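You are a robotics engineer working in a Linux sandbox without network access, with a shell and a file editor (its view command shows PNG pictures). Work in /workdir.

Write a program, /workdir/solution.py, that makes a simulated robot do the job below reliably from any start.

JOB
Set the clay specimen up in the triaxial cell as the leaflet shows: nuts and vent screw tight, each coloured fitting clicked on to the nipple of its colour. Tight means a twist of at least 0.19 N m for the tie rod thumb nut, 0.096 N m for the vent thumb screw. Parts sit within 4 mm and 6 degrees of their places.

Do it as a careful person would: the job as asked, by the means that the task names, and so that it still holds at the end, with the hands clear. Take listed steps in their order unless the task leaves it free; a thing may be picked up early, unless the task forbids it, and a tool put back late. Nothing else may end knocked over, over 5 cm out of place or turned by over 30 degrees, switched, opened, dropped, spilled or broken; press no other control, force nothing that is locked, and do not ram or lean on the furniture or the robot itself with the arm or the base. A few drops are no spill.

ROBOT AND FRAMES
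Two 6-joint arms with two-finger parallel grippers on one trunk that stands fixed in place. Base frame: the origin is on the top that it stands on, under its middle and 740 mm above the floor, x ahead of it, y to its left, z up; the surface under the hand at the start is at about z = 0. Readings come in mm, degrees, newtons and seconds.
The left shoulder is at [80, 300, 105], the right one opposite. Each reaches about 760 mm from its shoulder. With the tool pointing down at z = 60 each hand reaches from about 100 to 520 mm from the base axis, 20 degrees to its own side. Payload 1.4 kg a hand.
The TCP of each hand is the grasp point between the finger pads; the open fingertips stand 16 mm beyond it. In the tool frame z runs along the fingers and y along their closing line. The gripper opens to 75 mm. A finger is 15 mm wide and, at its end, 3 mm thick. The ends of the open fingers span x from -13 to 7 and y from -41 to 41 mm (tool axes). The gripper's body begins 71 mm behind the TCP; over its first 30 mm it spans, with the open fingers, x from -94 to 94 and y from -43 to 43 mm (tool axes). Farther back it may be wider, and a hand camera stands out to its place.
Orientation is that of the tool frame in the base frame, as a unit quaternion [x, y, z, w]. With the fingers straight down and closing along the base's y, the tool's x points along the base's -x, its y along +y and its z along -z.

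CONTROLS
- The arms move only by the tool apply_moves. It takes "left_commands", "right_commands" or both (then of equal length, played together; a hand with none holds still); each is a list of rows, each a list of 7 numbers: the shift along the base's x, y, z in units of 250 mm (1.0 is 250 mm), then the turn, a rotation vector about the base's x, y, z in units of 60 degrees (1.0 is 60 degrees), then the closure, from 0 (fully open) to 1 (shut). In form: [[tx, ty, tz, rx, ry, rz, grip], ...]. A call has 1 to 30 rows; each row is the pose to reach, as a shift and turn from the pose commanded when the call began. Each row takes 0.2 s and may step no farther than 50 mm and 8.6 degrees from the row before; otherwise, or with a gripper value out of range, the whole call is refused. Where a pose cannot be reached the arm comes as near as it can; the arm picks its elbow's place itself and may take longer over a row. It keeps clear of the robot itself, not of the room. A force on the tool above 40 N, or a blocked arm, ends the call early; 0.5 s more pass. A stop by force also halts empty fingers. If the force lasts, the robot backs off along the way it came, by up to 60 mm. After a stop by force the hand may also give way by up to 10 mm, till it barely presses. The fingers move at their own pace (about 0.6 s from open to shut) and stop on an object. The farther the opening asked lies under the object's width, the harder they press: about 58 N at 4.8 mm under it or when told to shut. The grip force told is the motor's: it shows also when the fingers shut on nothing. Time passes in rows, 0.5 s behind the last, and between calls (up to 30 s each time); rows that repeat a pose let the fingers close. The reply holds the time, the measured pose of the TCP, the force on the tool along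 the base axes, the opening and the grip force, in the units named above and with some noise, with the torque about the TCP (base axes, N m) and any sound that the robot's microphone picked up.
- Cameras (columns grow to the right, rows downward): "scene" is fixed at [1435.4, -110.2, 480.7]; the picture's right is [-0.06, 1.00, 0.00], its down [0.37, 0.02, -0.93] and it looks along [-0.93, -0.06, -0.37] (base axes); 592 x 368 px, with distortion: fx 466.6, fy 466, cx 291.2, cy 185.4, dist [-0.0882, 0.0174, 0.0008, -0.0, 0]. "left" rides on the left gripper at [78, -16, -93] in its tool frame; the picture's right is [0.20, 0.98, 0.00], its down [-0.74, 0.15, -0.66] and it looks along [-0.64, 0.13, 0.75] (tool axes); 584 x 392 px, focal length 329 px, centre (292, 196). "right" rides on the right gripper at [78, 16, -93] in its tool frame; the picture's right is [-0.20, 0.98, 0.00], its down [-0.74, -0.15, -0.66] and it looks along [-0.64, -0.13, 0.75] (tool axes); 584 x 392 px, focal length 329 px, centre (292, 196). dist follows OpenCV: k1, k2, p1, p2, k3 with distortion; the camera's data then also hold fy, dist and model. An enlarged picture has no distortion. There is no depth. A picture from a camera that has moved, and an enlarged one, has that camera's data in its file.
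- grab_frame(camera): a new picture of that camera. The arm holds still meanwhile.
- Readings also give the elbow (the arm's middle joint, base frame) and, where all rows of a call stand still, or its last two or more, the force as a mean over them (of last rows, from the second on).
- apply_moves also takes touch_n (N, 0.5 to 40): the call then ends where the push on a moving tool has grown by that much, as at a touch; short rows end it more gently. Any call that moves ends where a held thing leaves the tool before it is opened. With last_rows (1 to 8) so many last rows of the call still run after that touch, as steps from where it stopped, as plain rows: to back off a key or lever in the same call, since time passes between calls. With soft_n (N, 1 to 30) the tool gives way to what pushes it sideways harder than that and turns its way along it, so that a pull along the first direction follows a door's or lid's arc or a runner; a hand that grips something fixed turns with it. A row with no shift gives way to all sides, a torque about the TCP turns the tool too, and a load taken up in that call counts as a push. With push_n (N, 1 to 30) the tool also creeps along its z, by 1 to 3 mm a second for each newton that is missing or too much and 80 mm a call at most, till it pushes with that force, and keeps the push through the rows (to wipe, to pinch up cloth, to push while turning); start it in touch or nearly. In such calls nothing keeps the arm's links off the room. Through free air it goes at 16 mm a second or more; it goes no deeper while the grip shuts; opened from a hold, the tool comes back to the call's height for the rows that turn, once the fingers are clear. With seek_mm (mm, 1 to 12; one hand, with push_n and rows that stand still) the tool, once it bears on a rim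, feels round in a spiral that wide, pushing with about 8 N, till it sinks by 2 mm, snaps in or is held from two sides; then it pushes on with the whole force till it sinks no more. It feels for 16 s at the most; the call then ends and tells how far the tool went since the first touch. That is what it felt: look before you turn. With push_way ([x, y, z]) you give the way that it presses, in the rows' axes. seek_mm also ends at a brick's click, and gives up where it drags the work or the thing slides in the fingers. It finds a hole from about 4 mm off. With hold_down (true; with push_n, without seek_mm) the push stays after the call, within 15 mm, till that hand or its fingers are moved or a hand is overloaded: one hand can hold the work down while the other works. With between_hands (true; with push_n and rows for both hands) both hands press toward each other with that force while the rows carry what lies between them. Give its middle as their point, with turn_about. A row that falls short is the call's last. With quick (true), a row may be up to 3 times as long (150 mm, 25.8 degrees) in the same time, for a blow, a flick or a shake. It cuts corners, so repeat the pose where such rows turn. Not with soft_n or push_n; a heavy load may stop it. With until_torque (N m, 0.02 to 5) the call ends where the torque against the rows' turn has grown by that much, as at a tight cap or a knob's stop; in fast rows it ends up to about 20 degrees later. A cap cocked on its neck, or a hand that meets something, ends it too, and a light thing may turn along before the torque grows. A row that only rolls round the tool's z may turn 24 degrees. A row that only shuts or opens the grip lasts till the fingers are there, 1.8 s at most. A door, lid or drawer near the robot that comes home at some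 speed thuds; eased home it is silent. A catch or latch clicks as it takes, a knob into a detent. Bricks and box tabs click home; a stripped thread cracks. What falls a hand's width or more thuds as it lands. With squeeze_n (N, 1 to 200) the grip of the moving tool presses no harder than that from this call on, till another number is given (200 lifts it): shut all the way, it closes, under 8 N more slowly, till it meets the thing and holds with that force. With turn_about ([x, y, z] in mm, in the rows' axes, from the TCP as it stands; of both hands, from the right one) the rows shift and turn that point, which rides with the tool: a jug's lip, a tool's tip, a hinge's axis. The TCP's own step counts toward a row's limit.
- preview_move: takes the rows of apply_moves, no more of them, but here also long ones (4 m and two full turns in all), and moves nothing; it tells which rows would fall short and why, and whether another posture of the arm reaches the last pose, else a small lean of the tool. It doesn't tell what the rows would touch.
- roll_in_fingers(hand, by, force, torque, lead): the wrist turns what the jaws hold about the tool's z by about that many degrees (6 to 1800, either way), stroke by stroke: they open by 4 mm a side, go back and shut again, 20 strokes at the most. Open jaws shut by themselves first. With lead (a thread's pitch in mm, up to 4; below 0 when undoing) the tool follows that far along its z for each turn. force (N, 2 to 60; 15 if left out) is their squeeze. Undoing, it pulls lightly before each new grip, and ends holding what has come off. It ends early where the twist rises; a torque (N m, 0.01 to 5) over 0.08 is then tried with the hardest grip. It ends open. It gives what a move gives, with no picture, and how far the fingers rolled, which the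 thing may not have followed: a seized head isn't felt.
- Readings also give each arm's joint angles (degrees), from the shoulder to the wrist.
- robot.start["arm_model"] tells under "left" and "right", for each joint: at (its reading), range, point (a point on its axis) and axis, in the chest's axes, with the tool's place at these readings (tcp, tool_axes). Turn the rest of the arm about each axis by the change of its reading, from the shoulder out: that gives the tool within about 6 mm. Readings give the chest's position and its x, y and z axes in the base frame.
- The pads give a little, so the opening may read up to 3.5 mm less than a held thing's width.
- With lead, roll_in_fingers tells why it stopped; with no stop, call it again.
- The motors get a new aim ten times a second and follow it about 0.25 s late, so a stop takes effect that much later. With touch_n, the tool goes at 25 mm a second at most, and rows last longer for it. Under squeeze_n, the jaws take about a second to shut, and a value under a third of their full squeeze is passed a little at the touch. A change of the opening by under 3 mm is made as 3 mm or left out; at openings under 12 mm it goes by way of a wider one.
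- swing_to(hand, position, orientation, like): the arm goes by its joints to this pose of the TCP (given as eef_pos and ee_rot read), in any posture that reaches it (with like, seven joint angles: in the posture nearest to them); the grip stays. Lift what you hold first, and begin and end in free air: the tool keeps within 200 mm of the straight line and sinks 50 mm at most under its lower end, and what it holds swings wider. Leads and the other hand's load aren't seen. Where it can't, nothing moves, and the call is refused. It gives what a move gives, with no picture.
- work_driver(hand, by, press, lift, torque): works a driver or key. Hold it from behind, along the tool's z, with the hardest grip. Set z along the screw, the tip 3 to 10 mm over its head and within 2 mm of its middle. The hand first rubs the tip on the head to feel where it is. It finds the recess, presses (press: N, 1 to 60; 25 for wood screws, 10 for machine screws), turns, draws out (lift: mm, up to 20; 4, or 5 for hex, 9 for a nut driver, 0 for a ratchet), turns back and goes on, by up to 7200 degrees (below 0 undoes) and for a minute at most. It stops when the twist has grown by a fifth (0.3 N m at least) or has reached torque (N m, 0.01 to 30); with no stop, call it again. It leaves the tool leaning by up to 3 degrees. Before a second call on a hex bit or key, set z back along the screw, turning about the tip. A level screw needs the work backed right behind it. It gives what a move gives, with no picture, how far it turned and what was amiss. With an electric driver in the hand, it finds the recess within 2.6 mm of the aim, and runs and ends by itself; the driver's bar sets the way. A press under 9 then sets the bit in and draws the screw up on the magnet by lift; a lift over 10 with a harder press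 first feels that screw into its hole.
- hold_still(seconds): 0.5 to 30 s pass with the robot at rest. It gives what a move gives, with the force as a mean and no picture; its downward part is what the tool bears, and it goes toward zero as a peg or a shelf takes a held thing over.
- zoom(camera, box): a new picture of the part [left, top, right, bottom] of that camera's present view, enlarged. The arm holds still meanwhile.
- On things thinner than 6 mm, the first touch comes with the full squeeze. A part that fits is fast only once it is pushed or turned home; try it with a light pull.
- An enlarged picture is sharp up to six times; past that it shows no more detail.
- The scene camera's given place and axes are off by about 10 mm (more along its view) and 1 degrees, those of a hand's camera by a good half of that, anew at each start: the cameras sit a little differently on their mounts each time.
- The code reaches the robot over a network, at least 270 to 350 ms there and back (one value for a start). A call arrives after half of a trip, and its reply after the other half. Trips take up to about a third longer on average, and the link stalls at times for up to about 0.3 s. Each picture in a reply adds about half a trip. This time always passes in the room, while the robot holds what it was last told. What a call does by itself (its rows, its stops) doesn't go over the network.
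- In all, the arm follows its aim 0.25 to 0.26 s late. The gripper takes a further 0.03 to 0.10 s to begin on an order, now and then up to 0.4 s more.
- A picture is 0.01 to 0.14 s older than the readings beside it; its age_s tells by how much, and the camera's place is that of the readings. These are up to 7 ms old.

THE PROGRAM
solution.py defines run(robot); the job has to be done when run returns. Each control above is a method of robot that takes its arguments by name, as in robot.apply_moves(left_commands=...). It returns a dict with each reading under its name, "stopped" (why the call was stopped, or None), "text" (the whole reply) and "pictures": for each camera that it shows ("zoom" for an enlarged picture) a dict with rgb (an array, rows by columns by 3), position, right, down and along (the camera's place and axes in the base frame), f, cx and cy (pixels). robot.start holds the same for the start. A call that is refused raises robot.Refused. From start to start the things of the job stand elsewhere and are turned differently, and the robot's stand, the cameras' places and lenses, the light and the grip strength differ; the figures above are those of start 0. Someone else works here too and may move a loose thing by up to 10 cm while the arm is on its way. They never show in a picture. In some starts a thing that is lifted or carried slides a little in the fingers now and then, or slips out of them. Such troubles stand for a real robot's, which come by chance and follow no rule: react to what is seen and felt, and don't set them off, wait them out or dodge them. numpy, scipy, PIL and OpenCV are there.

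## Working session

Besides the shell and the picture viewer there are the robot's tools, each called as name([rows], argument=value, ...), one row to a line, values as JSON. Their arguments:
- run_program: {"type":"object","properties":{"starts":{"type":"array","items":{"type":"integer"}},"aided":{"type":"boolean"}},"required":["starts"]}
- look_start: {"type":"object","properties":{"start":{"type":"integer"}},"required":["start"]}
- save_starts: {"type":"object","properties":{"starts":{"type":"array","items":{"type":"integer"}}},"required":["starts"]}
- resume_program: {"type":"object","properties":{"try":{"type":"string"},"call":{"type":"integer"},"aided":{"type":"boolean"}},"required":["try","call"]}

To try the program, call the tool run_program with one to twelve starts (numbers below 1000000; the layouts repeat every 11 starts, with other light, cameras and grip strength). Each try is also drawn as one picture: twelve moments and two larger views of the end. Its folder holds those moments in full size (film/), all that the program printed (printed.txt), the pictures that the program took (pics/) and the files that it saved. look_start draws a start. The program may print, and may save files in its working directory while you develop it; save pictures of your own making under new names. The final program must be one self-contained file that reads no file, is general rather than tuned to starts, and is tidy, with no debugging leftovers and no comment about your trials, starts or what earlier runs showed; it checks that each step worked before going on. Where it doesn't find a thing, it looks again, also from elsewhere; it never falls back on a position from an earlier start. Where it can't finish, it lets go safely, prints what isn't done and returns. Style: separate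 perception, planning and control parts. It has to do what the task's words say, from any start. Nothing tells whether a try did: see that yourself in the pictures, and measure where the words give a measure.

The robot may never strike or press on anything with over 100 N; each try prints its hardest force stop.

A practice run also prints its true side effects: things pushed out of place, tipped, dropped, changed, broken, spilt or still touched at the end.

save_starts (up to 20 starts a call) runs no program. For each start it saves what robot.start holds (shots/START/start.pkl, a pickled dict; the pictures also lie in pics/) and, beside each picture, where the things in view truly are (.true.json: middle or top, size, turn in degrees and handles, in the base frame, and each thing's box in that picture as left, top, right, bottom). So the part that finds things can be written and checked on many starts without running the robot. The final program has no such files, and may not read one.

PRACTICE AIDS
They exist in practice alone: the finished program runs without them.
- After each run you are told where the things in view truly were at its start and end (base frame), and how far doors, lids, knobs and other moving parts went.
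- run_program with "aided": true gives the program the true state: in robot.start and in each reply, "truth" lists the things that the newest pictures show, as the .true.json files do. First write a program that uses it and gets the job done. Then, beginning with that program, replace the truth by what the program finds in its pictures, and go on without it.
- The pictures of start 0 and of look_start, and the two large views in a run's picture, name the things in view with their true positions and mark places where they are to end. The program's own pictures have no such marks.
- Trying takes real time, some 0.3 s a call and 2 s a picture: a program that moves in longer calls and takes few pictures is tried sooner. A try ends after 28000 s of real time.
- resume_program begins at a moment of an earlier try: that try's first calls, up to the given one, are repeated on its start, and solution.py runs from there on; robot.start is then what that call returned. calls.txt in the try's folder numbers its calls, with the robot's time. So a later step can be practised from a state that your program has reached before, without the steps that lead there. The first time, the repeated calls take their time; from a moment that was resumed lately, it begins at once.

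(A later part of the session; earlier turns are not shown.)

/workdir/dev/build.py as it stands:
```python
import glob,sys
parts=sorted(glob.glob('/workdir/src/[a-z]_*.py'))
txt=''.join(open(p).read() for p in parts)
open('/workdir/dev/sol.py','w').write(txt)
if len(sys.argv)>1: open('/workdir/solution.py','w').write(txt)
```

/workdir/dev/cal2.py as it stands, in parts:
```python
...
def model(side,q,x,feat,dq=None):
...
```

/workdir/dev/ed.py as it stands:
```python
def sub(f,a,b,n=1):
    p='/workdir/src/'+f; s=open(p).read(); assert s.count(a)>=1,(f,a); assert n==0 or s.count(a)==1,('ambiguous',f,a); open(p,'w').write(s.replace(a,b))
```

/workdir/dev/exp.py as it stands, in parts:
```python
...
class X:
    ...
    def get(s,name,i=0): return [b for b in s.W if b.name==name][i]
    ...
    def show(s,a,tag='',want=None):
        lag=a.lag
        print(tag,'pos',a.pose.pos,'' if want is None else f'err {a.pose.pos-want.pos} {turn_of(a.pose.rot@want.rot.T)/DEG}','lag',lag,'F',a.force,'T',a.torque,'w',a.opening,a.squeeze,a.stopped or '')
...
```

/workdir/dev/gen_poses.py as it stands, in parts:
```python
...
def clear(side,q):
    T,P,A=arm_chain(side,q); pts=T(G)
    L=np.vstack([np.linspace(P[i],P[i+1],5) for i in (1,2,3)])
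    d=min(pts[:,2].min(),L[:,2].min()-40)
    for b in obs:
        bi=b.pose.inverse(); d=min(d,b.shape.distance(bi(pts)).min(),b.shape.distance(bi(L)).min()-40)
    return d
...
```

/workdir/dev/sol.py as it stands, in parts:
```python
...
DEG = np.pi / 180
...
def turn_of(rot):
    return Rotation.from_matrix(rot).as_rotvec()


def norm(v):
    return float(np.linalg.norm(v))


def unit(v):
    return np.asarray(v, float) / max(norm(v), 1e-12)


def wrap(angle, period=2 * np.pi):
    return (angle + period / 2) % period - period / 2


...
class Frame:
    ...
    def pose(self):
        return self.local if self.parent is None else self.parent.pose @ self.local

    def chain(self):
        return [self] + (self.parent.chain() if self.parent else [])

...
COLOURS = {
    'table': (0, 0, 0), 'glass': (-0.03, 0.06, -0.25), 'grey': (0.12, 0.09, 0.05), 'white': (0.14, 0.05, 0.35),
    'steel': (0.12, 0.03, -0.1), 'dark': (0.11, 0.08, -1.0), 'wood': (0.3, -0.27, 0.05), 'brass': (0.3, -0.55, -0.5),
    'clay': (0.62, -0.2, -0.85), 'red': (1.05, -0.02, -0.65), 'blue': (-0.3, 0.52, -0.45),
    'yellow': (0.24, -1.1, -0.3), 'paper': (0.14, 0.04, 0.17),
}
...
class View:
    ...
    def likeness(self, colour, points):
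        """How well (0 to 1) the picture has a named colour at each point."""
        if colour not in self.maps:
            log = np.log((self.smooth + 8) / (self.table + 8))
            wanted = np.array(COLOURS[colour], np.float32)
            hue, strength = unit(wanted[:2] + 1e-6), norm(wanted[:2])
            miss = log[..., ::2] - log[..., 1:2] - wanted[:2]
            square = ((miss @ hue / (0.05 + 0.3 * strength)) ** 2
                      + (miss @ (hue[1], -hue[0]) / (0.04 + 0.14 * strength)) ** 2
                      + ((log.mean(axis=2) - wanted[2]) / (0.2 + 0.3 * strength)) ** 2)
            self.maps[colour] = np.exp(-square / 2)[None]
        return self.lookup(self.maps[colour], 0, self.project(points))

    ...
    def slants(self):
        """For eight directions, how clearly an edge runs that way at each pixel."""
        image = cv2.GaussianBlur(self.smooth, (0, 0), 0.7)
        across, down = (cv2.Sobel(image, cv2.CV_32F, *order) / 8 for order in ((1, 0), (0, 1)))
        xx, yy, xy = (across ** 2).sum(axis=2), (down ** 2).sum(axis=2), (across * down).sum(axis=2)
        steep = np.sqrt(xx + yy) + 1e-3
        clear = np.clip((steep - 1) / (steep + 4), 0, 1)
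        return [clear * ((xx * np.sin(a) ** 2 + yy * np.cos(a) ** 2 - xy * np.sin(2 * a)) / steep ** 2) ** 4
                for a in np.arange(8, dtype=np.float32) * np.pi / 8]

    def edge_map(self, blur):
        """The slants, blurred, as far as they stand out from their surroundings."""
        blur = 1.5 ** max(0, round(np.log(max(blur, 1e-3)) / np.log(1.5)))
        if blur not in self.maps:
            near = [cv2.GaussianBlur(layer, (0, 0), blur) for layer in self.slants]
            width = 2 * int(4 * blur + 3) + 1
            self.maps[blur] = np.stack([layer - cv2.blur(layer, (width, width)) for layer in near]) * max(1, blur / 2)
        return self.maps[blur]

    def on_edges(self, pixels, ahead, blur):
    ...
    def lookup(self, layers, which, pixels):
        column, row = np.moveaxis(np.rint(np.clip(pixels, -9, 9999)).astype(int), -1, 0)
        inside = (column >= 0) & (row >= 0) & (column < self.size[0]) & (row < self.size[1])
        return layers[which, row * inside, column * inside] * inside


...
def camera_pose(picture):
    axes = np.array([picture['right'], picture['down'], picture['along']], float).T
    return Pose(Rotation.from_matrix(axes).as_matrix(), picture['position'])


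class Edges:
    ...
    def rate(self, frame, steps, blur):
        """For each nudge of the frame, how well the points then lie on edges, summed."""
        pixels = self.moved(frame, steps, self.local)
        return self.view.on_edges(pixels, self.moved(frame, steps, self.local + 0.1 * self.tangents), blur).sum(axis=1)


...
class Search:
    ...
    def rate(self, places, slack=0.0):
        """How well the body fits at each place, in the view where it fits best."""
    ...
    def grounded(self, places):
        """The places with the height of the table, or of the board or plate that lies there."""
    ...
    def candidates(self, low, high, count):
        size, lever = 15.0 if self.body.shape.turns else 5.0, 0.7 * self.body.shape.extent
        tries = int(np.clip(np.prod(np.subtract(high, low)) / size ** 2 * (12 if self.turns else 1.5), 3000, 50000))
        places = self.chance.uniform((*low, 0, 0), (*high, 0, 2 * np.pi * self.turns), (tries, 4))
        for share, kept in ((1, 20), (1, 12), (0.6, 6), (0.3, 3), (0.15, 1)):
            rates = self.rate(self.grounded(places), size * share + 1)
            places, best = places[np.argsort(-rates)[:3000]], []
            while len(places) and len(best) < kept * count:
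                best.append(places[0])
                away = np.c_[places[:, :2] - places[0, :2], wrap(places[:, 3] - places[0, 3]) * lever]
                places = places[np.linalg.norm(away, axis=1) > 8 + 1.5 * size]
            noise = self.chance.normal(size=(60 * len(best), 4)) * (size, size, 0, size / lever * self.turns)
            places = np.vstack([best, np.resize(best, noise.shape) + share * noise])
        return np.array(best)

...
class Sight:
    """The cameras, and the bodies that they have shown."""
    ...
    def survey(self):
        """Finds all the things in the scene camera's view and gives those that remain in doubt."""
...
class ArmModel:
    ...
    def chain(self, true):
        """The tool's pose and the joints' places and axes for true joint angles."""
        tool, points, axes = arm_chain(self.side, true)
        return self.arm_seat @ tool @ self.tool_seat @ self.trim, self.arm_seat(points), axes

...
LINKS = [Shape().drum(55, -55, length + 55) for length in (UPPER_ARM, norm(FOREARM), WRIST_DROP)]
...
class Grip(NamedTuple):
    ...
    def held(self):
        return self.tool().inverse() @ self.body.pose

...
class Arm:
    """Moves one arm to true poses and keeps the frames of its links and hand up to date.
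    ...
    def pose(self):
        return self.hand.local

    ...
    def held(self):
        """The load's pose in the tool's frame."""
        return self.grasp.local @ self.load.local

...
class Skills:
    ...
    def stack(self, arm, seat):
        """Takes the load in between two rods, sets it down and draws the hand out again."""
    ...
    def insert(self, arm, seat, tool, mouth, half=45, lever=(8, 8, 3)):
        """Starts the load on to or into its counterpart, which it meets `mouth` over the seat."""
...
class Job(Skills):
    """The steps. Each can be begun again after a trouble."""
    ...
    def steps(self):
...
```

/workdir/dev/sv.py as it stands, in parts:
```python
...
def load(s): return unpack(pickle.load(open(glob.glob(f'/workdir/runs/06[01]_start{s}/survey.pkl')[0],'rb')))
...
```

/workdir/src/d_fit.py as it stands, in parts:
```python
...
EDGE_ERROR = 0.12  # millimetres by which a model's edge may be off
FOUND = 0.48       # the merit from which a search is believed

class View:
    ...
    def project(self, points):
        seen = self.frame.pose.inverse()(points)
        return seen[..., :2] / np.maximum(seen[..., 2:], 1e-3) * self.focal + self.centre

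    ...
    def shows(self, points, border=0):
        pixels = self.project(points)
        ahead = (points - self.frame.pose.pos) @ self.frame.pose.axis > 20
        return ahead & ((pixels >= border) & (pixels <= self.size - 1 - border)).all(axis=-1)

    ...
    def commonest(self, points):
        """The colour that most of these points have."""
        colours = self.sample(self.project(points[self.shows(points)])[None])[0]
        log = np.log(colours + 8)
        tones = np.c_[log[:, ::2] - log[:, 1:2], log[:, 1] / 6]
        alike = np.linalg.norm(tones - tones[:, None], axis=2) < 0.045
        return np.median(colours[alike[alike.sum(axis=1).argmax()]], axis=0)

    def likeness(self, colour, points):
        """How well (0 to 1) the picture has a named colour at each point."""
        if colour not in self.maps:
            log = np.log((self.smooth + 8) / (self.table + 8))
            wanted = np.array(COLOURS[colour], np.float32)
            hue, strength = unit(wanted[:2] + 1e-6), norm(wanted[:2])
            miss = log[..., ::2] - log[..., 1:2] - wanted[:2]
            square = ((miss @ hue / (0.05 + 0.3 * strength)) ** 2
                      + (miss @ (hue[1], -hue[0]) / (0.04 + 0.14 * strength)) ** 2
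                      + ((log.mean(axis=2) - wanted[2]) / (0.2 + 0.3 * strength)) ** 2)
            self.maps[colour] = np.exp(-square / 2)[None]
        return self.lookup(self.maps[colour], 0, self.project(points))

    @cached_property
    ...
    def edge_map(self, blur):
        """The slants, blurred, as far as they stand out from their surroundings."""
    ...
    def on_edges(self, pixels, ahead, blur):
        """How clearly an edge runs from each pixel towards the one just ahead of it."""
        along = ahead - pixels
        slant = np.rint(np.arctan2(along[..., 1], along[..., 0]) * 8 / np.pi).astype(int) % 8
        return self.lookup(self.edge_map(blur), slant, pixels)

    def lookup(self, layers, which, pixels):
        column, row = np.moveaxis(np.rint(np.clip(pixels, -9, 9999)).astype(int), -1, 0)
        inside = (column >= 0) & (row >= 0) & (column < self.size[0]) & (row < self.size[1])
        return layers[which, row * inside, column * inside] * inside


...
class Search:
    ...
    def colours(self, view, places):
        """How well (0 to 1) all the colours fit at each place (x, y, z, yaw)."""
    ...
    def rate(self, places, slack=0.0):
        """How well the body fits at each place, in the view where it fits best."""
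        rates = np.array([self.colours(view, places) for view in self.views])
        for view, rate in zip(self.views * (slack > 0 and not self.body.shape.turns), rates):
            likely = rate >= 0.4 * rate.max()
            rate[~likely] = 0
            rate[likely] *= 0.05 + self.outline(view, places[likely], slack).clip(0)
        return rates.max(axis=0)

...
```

```bash
cd /workdir; ls runs/046_start10 runs/046_start10/pics | head -60; head -12 runs/046_start10/calls.txt | cut -c1-150; tail -3 runs/046_start10/calls.txt | cut -c1-150; df -h . | tail -1; du -sh runs; ls runs/009*/pics | wc -l; grep -c . runs/009*/calls.txt; cat runs/046_start10/printed.txt | tail -5 | cut -c1-300
```

```text
runs/046_start10:
calls.txt
e1.png
film
film.png
log.pkl
n0_e.png
n0_eo.png
n0_h.png
n0_ho.png
n0_s.png
n0_so.png
n0i.png
picknut12_h.png
picknut12_ho.png
picknut12_s.png
picknut12_so.png
pickwash11_h.png
pickwash11_ho.png
pickwash11_s.png
pickwash11_so.png
pics
printed.txt
s23.pkl
solution.py
w0_e.png
w0_eo.png
w0_h.png
w0_ho.png
w0_s.png
w0_so.png
w0i.png
z0.png
z1.png

runs/046_start10/pics:
858_zoom.json
858_zoom.png
859_zoom.json
859_zoom.png
869_zoom.json
869_zoom.png
874_zoom.json
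874_zoom.png
875_zoom.json
875_zoom.png
876_zoom.json
876_zoom.png
893_zoom.json
893_zoom.png
897_zoom.json
897_zoom.png
898_zoom.json
898_zoom.png
905_zoom.json
905_zoom.png
910_zoom.json
910_zoom.png
911_zoom.json
911_zoom.png
1 1.6 s apply_moves
2 2.7 s swing_to
3 5.2 s apply_moves
4 5.6 s zoom
5 6.2 s zoom
6 8.1 s apply_moves
7 9.8 s apply_moves
8 12.1 s apply_moves
9 14.1 s apply_moves
10 17.3 s apply_moves
11 18.8 s apply_moves
12 19.1 s zoom
844 1239.1 s zoom
845 1239.7 s zoom
846 1241.3 s hold_still
/dev/vda        252G  2.9G   79G   4% /
1.1G	runs
499
runs/009_start10/calls.txt:227
runs/009_start21/calls.txt:227
  look n0 nut [-0.01  0.72 -1.49 -3.57  3.36 -0.01] sd [0.12 0.21 0.04] ['0.73/117', '0.08/6', '0.39/29']
[[ 0.5  0.5  0.7  0.4  0.   0.6  0.4  0.1  0.2  0.   0.   1.6  0.8]
 [ 0.1  0.5  0.5  0.3 -0.2 -0.1 -0.2 -0.2 -0.   0.  -0.   0.1  0.1]
 [ 6.7  6.9  5.9  4.5  3.1  2.5  2.   0.3 -1.4 -3.1 -3.7 -4.3 -4.3]]
kept s23 at clock 1241.3
```

```bash
cd /workdir; python3 - <<'E'
import json,glob
f=glob.glob('shots/0/pics/*scene*.true.json')[0]; d=json.load(open(f))
d=d if isinstance(d,list) else d.get('things',d)
for x in d: print({k:v for k,v in x.items() if 'box' not in k})
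E
cat runs/046_start10/pics/858_zoom.json | tr -d ' \n' | cut -c1-400
```

```text
{'name': 'triaxial cell base', 'centre': [466.0, -96.0, 99.0], 'size': [160.0, 215.0, 198.0], 'yaw': 136.0, 'tilt': 0, 'foot_top_z': [0.0, 198.0]}
{'name': 'porous disc', 'centre': [789.0, -250.0, 20.0], 'size': [38.0, 38.0, 8.0], 'yaw': 145.0, 'tilt': 0, 'foot_top_z': [16.0, 24.0]}
{'name': 'porous disc', 'centre': [732.0, -209.0, 20.0], 'size': [38.0, 38.0, 8.0], 'yaw': 145.0, 'tilt': 0, 'foot_top_z': [16.0, 24.0]}
{'name': 'triaxial specimen', 'centre': [587.0, -209.0, 38.0], 'size': [38.0, 38.0, 76.0], 'yaw': 117.0, 'tilt': 0, 'foot_top_z': [0.0, 76.0]}
{'name': 'loading pad', 'centre': [675.0, -169.0, 24.0], 'size': [38.0, 38.0, 16.0], 'yaw': 145.0, 'tilt': 0, 'foot_top_z': [16.0, 32.0]}
{'name': 'cell chamber', 'centre': [508.0, -280.0, 71.0], 'size': [90.0, 90.0, 142.0], 'yaw': 135.0, 'tilt': 0, 'foot_top_z': [0.0, 142.0]}
{'name': 'cell head', 'centre': [676.0, -386.0, 18.0], 'size': [140.0, 140.0, 35.0], 'yaw': 129.0, 'tilt': 0, 'foot_top_z': [0.0, 35.0]}
{'name': 'loading ram', 'centre': [81.0, 65.0, 53.0], 'size': [22.0, 22.0, 90.0], 'yaw': 146.0, 'tilt': 0, 'foot_top_z': [8.0, 98.0]}
{'name': 'tie rod thumb nut', 'centre': [232.0, -38.0, 16.0], 'size': [27.0, 27.0, 16.0], 'yaw': 146.0, 'tilt': 0, 'foot_top_z': [8.0, 24.0]}
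{'name': 'tie rod thumb nut', 'centre': [182.0, -4.0, 16.0], 'size': [27.0, 27.0, 16.0], 'yaw': 146.0, 'tilt': 0, 'foot_top_z': [8.0, 24.0]}
{'name': 'tie rod thumb nut', 'centre': [133.0, 30.0, 16.0], 'size': [27.0, 27.0, 16.0], 'yaw': 146.0, 'tilt': 0, 'foot_top_z': [8.0, 24.0]}
{'name': 'vent thumb screw', 'centre': [121.0, 123.0, 35.0], 'size': [20.0, 20.0, 45.0], 'yaw': 146.0, 'tilt': 0, 'foot_top_z': [12.0, 57.0]}
{'name': 'cell line coupler', 'centre': [354.0, 198.0, 17.0], 'size': [21.0, 21.0, 34.0], 'yaw': 131.0, 'tilt': 0, 'foot_top_z': [0.0, 34.0]}
{'name': 'back line coupler', 'centre': [445.0, 121.0, 17.0], 'size': [21.0, 21.0, 34.0], 'yaw': 154.0, 'tilt': 0, 'foot_top_z': [0.0, 34.0]}
{'name': 'pore pressure sensor', 'centre': [304.0, 159.0, 25.0], 'size': [21.0, 21.0, 50.0], 'yaw': 124.0, 'tilt': 0, 'foot_top_z': [0.0, 50.0]}
{'name': 'leaflet', 'centre': [481.0, -502.0, 133.0], 'size': [420.0, 193.0, 265.0], 'yaw': 136.0, 'tilt': 0, 'foot_top_z': [0.0, 265.0]}
{"position":[196.0,-113.0,61.2],"right":[-0.7211,0.6722,0.1678],"down":[0.2495,0.0261,0.9681],"along":[0.6464,0.7399,-0.1865],"f":1091.1,"cx":271.9,"cy":395.3,"age_s":0.025}
```

```bash
cd /workdir/dev; cat > tracer.py <<'E'
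"""dev only: logs a run to /workdir/logs/<run>/ ; mode by start number"""
import os,sys,re,time,pickle,traceback,io
import sol
from sol import *
np.set_printoptions(precision=1,suppress=True,linewidth=250)
RUN=os.path.basename(os.getcwd()); START=int(RUN.split('start')[-1]) if 'start' in RUN else 0
D='/workdir/logs/'+RUN; LOG=None; J=None; R=None; N=0
def log(*a):
    LOG.write(' '.join(map(str,a))+'\n'); LOG.flush()
class Proxy:
    def __init__(s,r): s.r,s.start,s.Refused,s.n,s.clock,s.pics,s.truth,s.last=r,r.start,r.Refused,0,0,[],None,None
    def __getattr__(s,name):
        f=getattr(s.r,name)
        def g(**k):
            try: rep=f(**k)
            except s.Refused as e: log('  REFUSED',name,e); raise
            s.n+=1; s.clock=rep.get('clock',s.clock)
            if rep.get('truth') and k.get('camera')=='scene': s.truth=rep['truth']
            if name in('zoom','grab_frame'): s.pics.append((s.n,{c:{a:b for a,b in p.items() if a!='rgb'} for c,p in rep['pictures'].items()}))
            else:
                s.last=rep
                odd=[l for l in rep.get('text','').splitlines() if not l.startswith(('left_','right_','chest','clock','stops so','truth')) and l.strip()]
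                if odd or rep.get('stopped'): log(f'  call{s.n} t{s.clock:.0f}',rep.get('stopped') or '',' | '.join(odd)[:260])
            return rep
        return g
class Pk(pickle.Pickler):
    def persistent_id(s,o):
        if o is R: return('robot',)
        if isinstance(o,Shape): return SID.get(id(o))
        if isinstance(o,np.ndarray) and o.ndim==3 and o.size>1e5: return('img',o.shape)
SID={id(v):(n,k) for n in('SHAPES','FINGERS','PALMS') for k,v in getattr(sol,n).items()}; SID.update({id(v):('LINKS',k) for k,v in enumerate(LINKS)})
def state(args):
    b=io.BytesIO(); Pk(b).dump((J,args)); return b.getvalue()
TN={'base':'cell base','disc':'disc','specimen':'specimen','pad':'pad','chamber':'chamber','head':'head','ram':'ram','nut':'nut','vent screw':'vent','red':'coupler','blue':'coupler','yellow':'sensor'}
def err(b):
    if not R.truth or b.name not in TN: return ''
    c=[np.array(t['centre'],float) for t in R.truth if TN[b.name] in t['name']]
    h=[t['size'][2] for t in R.truth if TN[b.name] in t['name']]
    if not c: return ''
    p=b.pose((0,-27.5*(b.name=='base'),0)); e=min((p+b.pose.axis*z/2-x for x,z in zip(c,h)),key=norm)
    return f'E{e}'
def six(a,b):
    return f'{b.pos-a.pos}{turn_of(b.rot@a.rot.T)/DEG}'
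MER=[]
bf=Sight.best_fit
def best_fit(*a):
    m=bf(*a); MER.append(m); return m
Sight.best_fit=staticmethod(best_fit)
DEPTH=0
def seeing(name):
    f=getattr(Sight,name)
    def g(s,*a,**k):
        global N,DEPTH
        if DEPTH: return f(s,*a,**k)
        N+=1; st=state((name,a,k)); R.pics.clear(); MER.clear(); arm=a[0] if a else None
        tgt=a[3] if name=='look' and len(a)>3 else a[1] if name=='search' else None
        before={x:x.pose for x in s.bodies}; h0=arm and arm.pose; g0=arm and arm.load and arm.held; t=time.process_time(); DEPTH+=1
        try: r=f(s,*a,**k)
        finally: DEPTH-=1; pickle.dump((st,list(R.pics)),open(f'{D}/{N}.pkl','wb'))
        o=f'  {name}#{N} c{R.n} {r if isinstance(r,(bool,np.bool_)) else ""} {np.round(MER,2).tolist()} {time.process_time()-t:.0f}s'
        if name in('look','place_hand'): o+=' hand'+six(h0,arm.pose)
        if arm and arm.load: o+=f' grasp{arm.pose.rot@(arm.held.pos-g0.pos)}{arm.pose.rot@turn_of(arm.held.rot@g0.rot.T)/DEG}'+(err(arm.load) if name=='look' else '')
        if tgt: o+=f' {tgt.name}{tgt.pose.pos-before[tgt].pos}{wrap(tgt.pose.yaw-before[tgt].yaw)/DEG:.0f}'+err(tgt)
        if name=='survey': o+=' doubtful '+str([b.name for b in r])+' '+' '.join(b.name+err(b) for b in s.bodies if b.parent is None and b.name in TN)
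        log(o); return r
    setattr(Sight,name,g)
for n in('look','in_hand','place_hand','search','survey'): seeing(n)
def after(cls,name,show):
    raw=cls.__dict__[name]; f=getattr(cls,name)
    def g(*a,**k):
        r=f(*a,**k); o=show(a,r)
        if o: log('  '+o)
        return r
    setattr(cls,name,staticmethod(g) if isinstance(raw,staticmethod) else g)
def gs(r): return 'NONE' if r[1] is None else f'{r[0]:.2f} az{r[1].azimuth:.0f} t{r[1].tilt}'
def force(arm): return np.array(R.last.get(arm.side+'_ft_force'))
TR=[]
def tr():
    o=' '.join(TR); TR.clear(); return o
def miss(arm):
    w=arm.model.chain(arm.wanted)[0]; return -arm.miss(w)
after(Arm,'steer',lambda a,r:TR.append('%.1f,%.1f,%.1f'%tuple(miss(a[0]))))
after(Arm,'settle',lambda a,r:f'settle {r:.1f} '+tr()[-60:])
after(Arm,'grip',lambda a,r:a[1]==0 and f'shut {a[0].opening:.1f} miss{miss(a[0])} F{R.last[a[0].side+"_gripper_force"]}')
after(Arm,'press',lambda a,r:f'press {a[2]} miss{miss(a[0])} F{force(a[0])} '+tr())
after(Sight,'learn_arm',lambda a,r:f'learnt {r} elbow {a[1].model.elbow_limit:.0f}')
after(Skills,'close_on',lambda a,r:f'close_on {a[2].body.name} az{a[2].azimuth:.0f} t{a[2].tilt} {r}')
after(Skills,'insert',lambda a,r:'insert '+tr())
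after(Skills,'feel_for_hole',lambda a,r:f'FEEL {r} miss{miss(a[0])} after '+tr())
after(Skills,'descend',lambda a,r:'descend '+tr())
after(Skills,'stack',lambda a,r:'left '+tr())
after(Skills,'release',lambda a,r:f'released {r.name} at {r.pose.pos} off{r.pose.pos-a[1].pose.pos} t{R.clock:.0f}')
after(Skills,'travel',lambda a,r:f'at {a[1].side[0]}{a[1].pose.pos} miss{miss(a[1])} c{R.n} w{a[1].opening:.1f} '+tr())
after(Skills,'gauge',lambda a,r:f'z {a[2].pose.pos[2]:.2f}')
after(Skills,'swing',lambda a,r:None)
after(Planner,'slide',lambda a,r:'slide '+gs(r)+(f' {a[2].pose.pos[:2]},{a[2].pose.yaw/DEG:.0f}->{r[2].pos[:2]},{r[2].yaw/DEG:.0f}' if r[2] else ''))
after(Planner,'arc',lambda a,r:f'arc {r and tuple(map(int,r))}')
g0_=Arm.grip
def grip(s,o,*a,**k):
    if sys._getframe(1).f_code.co_name=='tighten' and o: log(f'  twist {s.torque} miss{miss(s)}')
    return g0_(s,o,*a,**k)
Arm.grip=grip
def carry_out(s,step,*a):
    def f(*a):
        log(f'## {step.__name__}{a} try{s.failures} t{R.clock:.0f} c{R.n} real{time.time()-T0:.0f}')
        open(f'{D}/step{R.n}.pkl','wb').write(state(None))
        try: return step(*a)
        except Trouble as e: log('  !!!',e,'>'.join(f.name for f in traceback.extract_tb(e.__traceback__)[1:] if f.name!='g'),tr()); raise
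    return co(s,f,*a)
co=Job.carry_out; Job.carry_out=carry_out
ini=Job.__init__
def init(s,r):
    global J
    ini(s,r); J=s
Job.__init__=init
def run(robot,choose=None):
    global LOG,R,T0
    os.makedirs(D,exist_ok=True); LOG=open(D+'/log.txt','w'); R=Proxy(robot); T0=time.time()
    if choose:
        st=Job.steps; Job.steps=lambda s:choose(s,st(s),START)
    try: sol.run(R)
    except Exception: log(traceback.format_exc()); print('crash')
    log(f'## end t{R.clock:.0f} c{R.n} real{time.time()-T0:.0f} cpu{time.process_time():.0f}')
E
cat > launch.py <<'E'
"""python3 launch.py [choose-file]: freezes sol.py + tracer.py and writes solution.py"""
import sys,os,shutil,time,subprocess
subprocess.run(['python3','/workdir/dev/build.py'])
d='/workdir/dev/frozen/'+time.strftime('%d%H%M%S'); os.makedirs(d)
for f in('sol.py','tracer.py'): shutil.copy('/workdir/dev/'+f,d)
ch=open(sys.argv[1]).read() if len(sys.argv)>1 else 'choose=None\n'
open('/workdir/solution.py','w').write(f"import os; os.environ['OMP_NUM_THREADS']='1'\nimport sys; sys.path.insert(0,'{d}')\nimport tracer\nfrom sol import *\n{ch}\ndef run(robot): tracer.run(robot,choose)\n")
subprocess.run(['python3','-c','import solution'],cwd='/workdir'); print(d)
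E
cat > ch1.py <<'E'
def choose(job,steps,start):
    names=[s[0] for s in steps]; m=start//110
    if m==0: return steps[:names.index('setting the chamber aside')]
    if m==1: return steps[:1]+steps[4:names.index('the chamber')]
    if m==2: return steps[:1]+steps[names.index('the chamber'):]
    return steps
E
python3 launch.py ch1.py
```

```text
/workdir/dev/frozen/29112413
```

```bash
cd /workdir/dev; export OMP_NUM_THREADS=1; cat sv.py; ls s*.py; grep -l "survey()" *.py; free -m
```

```text
import sys,glob,pickle,time; sys.path.insert(0,'/workdir/dev')
from exp import *
def unpack(o):
    if isinstance(o,dict): return {k:(cv2.imdecode(v,1) if k=='rgb' else unpack(v)) for k,v in o.items()}
    return [unpack(v) for v in o] if isinstance(o,list) else o
def load(s): return unpack(pickle.load(open(glob.glob(f'/workdir/runs/06[01]_start{s}/survey.pkl')[0],'rb')))
def stitch0(tiles):
    focal=float(np.mean([t['f'] for t in tiles]))
    lo=np.min([(-np.array([t['cx'],t['cy']]))/t['f'] for t in tiles],axis=0); hi=np.max([(np.array(t['rgb'].shape[1::-1])-(t['cx'],t['cy']))/t['f'] for t in tiles],axis=0)
    size=((hi-lo)*focal).astype(int); c=-lo*focal
    acc=np.zeros((size[1],size[0],3),np.float32); W=np.zeros(acc.shape[:2],np.float32)
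    for t in tiles:
        k=focal/t['f']; M=np.array([[k,0,c[0]-.5-k*(t['cx']-.5)],[0,k,c[1]-.5-k*(t['cy']-.5)]])
        h,w=t['rgb'].shape[:2]; wt=np.outer(np.minimum(np.arange(h),np.arange(h)[::-1]),np.minimum(np.arange(w),np.arange(w)[::-1])).astype(np.float32)+.01
        wt=cv2.warpAffine(wt,M,tuple(size)); acc+=cv2.warpAffine(t['rgb'].astype(np.float32),M,tuple(size),flags=cv2.INTER_CUBIC,borderMode=cv2.BORDER_REPLICATE)*wt[...,None]; W+=wt
    return dict(tiles[0],rgb=np.clip(acc/np.maximum(W,1e-6)[...,None],0,255).astype(np.uint8),f=focal,cx=c[0],cy=c[1])
s1.py
s2.py
s3.py
s4.py
s5.py
s6.py
s7.py
show.py
sol.py
sv.py
sol.py
               total        used        free      shared  buff/cache   available
Mem:            3984         320        3603          13         285        3663
Swap:              0           0           0
```

```bash
cd /workdir/dev; export OMP_NUM_THREADS=1; cat > d3.py <<'E'
import glob,pickle,time,resource,sys
from sol import *
def unpack(o):
    if isinstance(o,dict): return {k:(cv2.imdecode(v,1) if k=='rgb' else unpack(v)) for k,v in o.items()}
    return [unpack(v) for v in o] if isinstance(o,list) else o
def load(s): return unpack(pickle.load(open(glob.glob(f'/workdir/runs/06[01]_start{s}/survey.pkl')[0],'rb')))
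print(resource.getrusage(0).ru_maxrss/1e3)
for s in map(int,sys.argv[1:]):
    d=load(s); tiles=list(d['tiles'])
    class R:
        start=pickle.load(open(f'/workdir/shots/{s%11}/start.pkl','rb'))
        def zoom(self,**k): return {'pictures':{'zoom':tiles.pop(0)}}
    S=Sight(R()); S.camera.local=camera_pose(tiles[0]); t=time.time(); print([b.name for b in S.survey()],time.time()-t,resource.getrusage(0).ru_maxrss/1e3,len(tiles))
    print([(b.name,b.pose.pos.round().tolist()) for b in S.bodies if b.parent is None])
E
python3 d3.py 11
```

```text
81.052
[] 10.224178791046143 909.344 0
[('head', [673.0, -385.0, 0.0]), ('specimen', [584.0, -208.0, -0.0]), ('base', [445.0, -115.0, -0.0]), ('leaflet', [477.0, -499.0, 0.0]), ('rest', [729.0, -208.0, 0.0]), ('tray', [181.0, -4.0, -0.0]), ('yellow', [302.0, 159.0, 0.0]), ('red', [353.0, 198.0, 0.0]), ('blue', [443.0, 123.0, 0.0]), ('chamber', [504.0, -279.0, 0.0]), ('trunk', [0.0, 0.0, 0.0])]
```

```bash
cd /workdir/dev; export OMP_NUM_THREADS=1; python3 - <<'E'
from ed import sub
sub('d_fit.py',"""            near = [cv2.GaussianBlur(layer, (0, 0), blur) for layer in self.slants]
            width = 2 * int(4 * blur + 3) + 1
            self.maps[blur] = np.stack([layer - cv2.blur(layer, (width, width)) for layer in near]) * max(1, blur / 2)
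        return self.maps[blur]
""","""            shrink, layers = min(1, 2.25 / blur), []
            width = 2 * int((4 * blur + 3) * shrink) + 1
            for slant in self.slants:
                small = cv2.resize(slant.astype(np.float32), None, fx=shrink, fy=shrink, interpolation=cv2.INTER_AREA)
                near = cv2.GaussianBlur(small, (0, 0), blur * shrink)
                layers.append(((near - cv2.blur(near, (width, width))) * max(1, blur / 2)).astype(np.float16))
            self.maps[blur] = np.stack(layers)
        return self.maps[blur]
""")
sub('d_fit.py',"""        return [clear * ((xx * np.sin(a) ** 2 + yy * np.cos(a) ** 2 - xy * np.sin(2 * a)) / steep ** 2) ** 4
                for a in np.arange(8, dtype=np.float32) * np.pi / 8]""","""        return [(clear * ((xx * np.sin(a) ** 2 + yy * np.cos(a) ** 2 - xy * np.sin(2 * a)) / steep ** 2) ** 4)
                .astype(np.float16) for a in np.arange(8, dtype=np.float32) * np.pi / 8]""")
sub('d_fit.py',"self.maps[colour] = np.exp(-square / 2)[None]","self.maps[colour] = np.exp(-square / 2).astype(np.float16)[None]")
sub('d_fit.py',"""        column, row = np.moveaxis(np.rint(np.clip(pixels, -9, 9999)).astype(int), -1, 0)
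        inside = (column >= 0) & (row >= 0) & (column < self.size[0]) & (row < self.size[1])
        return layers[which, row * inside, column * inside] * inside""","""        \"\"\"The values at these pixels in maps of the picture, of whatever size; 0 outside.\"\"\"
        height, width = layers.shape[1:]
        pixels = (np.clip(pixels, -9, 9999) + 0.5) * (width, height) / self.size
        column, row = np.moveaxis(np.floor(pixels).astype(np.int32), -1, 0)
        inside = (column >= 0) & (row >= 0) & (column < width) & (row < height)
        return layers[which, row * inside, column * inside].astype(np.float32) * inside""")
sub('d_fit.py',"""            rates = self.rate(self.grounded(places), size * share + 1)
""","""            rates = self.rate(self.grounded(places), size * share + 1)
""")
E
python3 build.py; cat >> d3.py <<'E'
E
python3 - <<'E'
import re
s=open('/workdir/dev/d3.py').read()
s=s.replace("for s in map","import tracemalloc\nfor s in map")
open('/workdir/dev/d3.py','w').write(s)
E
python3 d3.py 11; cat > /tmp/m.py <<'E'
import sys; sys.path.insert(0,'/workdir/dev'); sys.argv=['x']
import sol,resource
def w(cls,n):
    f=getattr(cls,n)
    def g(*a,**k):
        m=resource.getrusage(0).ru_maxrss; r=f(*a,**k); d=resource.getrusage(0).ru_maxrss-m
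        if d>8000: print(n,d//1000,getattr(a[0],'size',''))
        return r
    setattr(cls,n,g)
for c,n in((sol,'stitch'),(sol.View,'likeness'),(sol.View,'edge_map'),(sol.View,'commonest'),(sol.Search,'colours'),(sol.Search,'outline'),(sol.Fit,'scan'),(sol.Fit,'refine')): w(c,n)
sys.argv=['x','11']; exec(open('/workdir/dev/d3.py').read())
E
python3 /tmp/m.py
```

```text
81.244
[] 10.828588724136353 513.188 0
[('head', [673.0, -385.0, 0.0]), ('specimen', [584.0, -208.0, -0.0]), ('base', [445.0, -115.0, -0.0]), ('leaflet', [477.0, -498.0, 0.0]), ('rest', [729.0, -208.0, 0.0]), ('tray', [181.0, -4.0, -0.0]), ('yellow', [302.0, 160.0, 0.0]), ('red', [353.0, 198.0, 0.0]), ('blue', [443.0, 123.0, 0.0]), ('chamber', [504.0, -279.0, 0.0]), ('trunk', [0.0, 0.0, 0.0])]
81.252
stitch 66 
likeness 50 [1785  937]
colours 50 
edge_map 47 [1785  937]
edge_map 16 [1785  937]
edge_map 26 [1785  937]
scan 89 
likeness 67 [1785  937]
colours 95 
likeness 19 [1785  937]
colours 19 
likeness 69 [1785  937]
colours 69 
[] 10.62329888343811 519.732 0
[('head', [673.0, -385.0, 0.0]), ('specimen', [584.0, -208.0, -0.0]), ('base', [445.0, -115.0, -0.0]), ('leaflet', [477.0, -498.0, 0.0]), ('rest', [729.0, -208.0, 0.0]), ('tray', [181.0, -4.0, -0.0]), ('yellow', [302.0, 160.0, 0.0]), ('red', [353.0, 198.0, 0.0]), ('blue', [443.0, 123.0, 0.0]), ('chamber', [504.0, -279.0, 0.0]), ('trunk', [0.0, 0.0, 0.0])]
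```

```bash
cd /workdir/dev; export OMP_NUM_THREADS=1; python3 - <<'E'
from ed import sub
sub('d_fit.py',"""            log = np.log((self.smooth + 8) / (self.table + 8))
            wanted = np.array(COLOURS[colour], np.float32)
            hue, strength = unit(wanted[:2] + 1e-6), norm(wanted[:2])
            miss = log[..., ::2] - log[..., 1:2] - wanted[:2]
            square = ((miss @ hue / (0.05 + 0.3 * strength)) ** 2
                      + (miss @ (hue[1], -hue[0]) / (0.04 + 0.14 * strength)) ** 2
                      + ((log.mean(axis=2) - wanted[2]) / (0.2 + 0.3 * strength)) ** 2)
            self.maps[colour] = np.exp(-square / 2).astype(np.float16)[None]
        return self.lookup(self.maps[colour], 0, self.project(points))
""","""        wanted = np.array(COLOURS[colour], float)
        hue, strength = unit(wanted[:2] + 1e-6), norm(wanted[:2])
        axes = np.array([(*hue, 0), (hue[1], -hue[0], 0), (0, 0, 1)]).T / (
            (0.05, 0.04, 0.2) + strength * np.array((0.3, 0.14, 0.3)))
        pixels = self.project(points)
        column, row, inside = self.cells(self.size, pixels)
        miss = (np.log((self.smooth[row, column] + 8) / (self.table + 8)) @ TONES - wanted) @ axes
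        return np.exp(-(miss ** 2).sum(axis=-1) / 2) * inside
""")
sub('d_fit.py',"        if colour not in self.maps:\n","")
s=open('../src/d_fit.py').read()
a=s.index("    def lookup(self"); b=s.index("def stitch")
s=s[:a]+'''    def cells(self, size, pixels):
        """The pixels' columns and rows in a map of the picture of this size, and which lie within it."""
        column, row = np.moveaxis(np.floor((np.clip(pixels, -9, 9999) + 0.5) * size / self.size).astype(np.int32), -1, 0)
        inside = (column >= 0) & (row >= 0) & (column < size[0]) & (row < size[1])
        return column * inside, row * inside, inside


'''+s[b:]
s=s.replace("""        return self.lookup(self.edge_map(blur), slant, pixels)
""","""        layers = self.edge_map(blur)
        column, row, inside = self.cells(layers.shape[:0:-1], pixels)
        return layers[slant, row, column].astype(np.float32) * inside
""").replace("""        pixels = self.project(points)
        column, row, inside = self.cells(self.size, pixels)
""","""        column, row, inside = self.cells(self.size, self.project(points))
""").replace("""FOUND = 0.48 ""","""TONES = np.array([(1, 0, 1 / 3), (-1, -1, 1 / 3), (0, 1, 1 / 3)])  # from logarithms of red, green and blue to COLOURS
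FOUND = 0.48 """).replace("""        log = np.log(colours + 8)
        tones = np.c_[log[:, ::2] - log[:, 1:2], log[:, 1] / 6]
""","""        tones = np.log(colours + 8) @ TONES / (1, 1, 6)
""").replace("""            rates = self.rate(self.grounded(places), size * share + 1)
""","""            rates = self.rate(self.grounded(places), size * share + 1)
""").replace("""        rates = np.array([self.colours(view, places) for view in self.views])
""","""        rates = np.array([np.concatenate([self.colours(view, places[first:first + 5000])
                                          for first in range(0, len(places), 5000)]) for view in self.views])
""")
open('../src/d_fit.py','w').write(s)
E
python3 build.py; python3 /tmp/m.py
```

```text
80.988
stitch 66 
edge_map 94 [1785  937]
edge_map 16 [1785  937]
edge_map 26 [1785  937]
scan 137 
outline 30 
[] 10.977948188781738 361.952 0
[('head', [673.0, -385.0, 0.0]), ('specimen', [584.0, -208.0, -0.0]), ('base', [445.0, -115.0, -0.0]), ('leaflet', [477.0, -498.0, 0.0]), ('rest', [729.0, -208.0, 0.0]), ('tray', [181.0, -4.0, -0.0]), ('yellow', [302.0, 159.0, 0.0]), ('red', [353.0, 198.0, 0.0]), ('blue', [443.0, 123.0, 0.0]), ('chamber', [504.0, -279.0, 0.0]), ('trunk', [0.0, 0.0, 0.0])]
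```

```bash
cd /workdir/dev; python3 - <<'E'
s=open('tracer.py').read()
s=s.replace("""        try: r=f(s,*a,**k)
        finally: DEPTH-=1;""","""        lock=open(f'/workdir/logs/lock{os.getpid()%3}','w')
        if name in('survey','search'): fcntl.flock(lock,fcntl.LOCK_EX)
        try: r=f(s,*a,**k)
        finally: lock.close(); DEPTH-=1;""").replace("import os,sys","import fcntl,os,sys")
open('tracer.py','w').write(s)
E
mkdir -p ../logs; python3 launch.py ch1.py
```

```text
/workdir/dev/frozen/29112604
```

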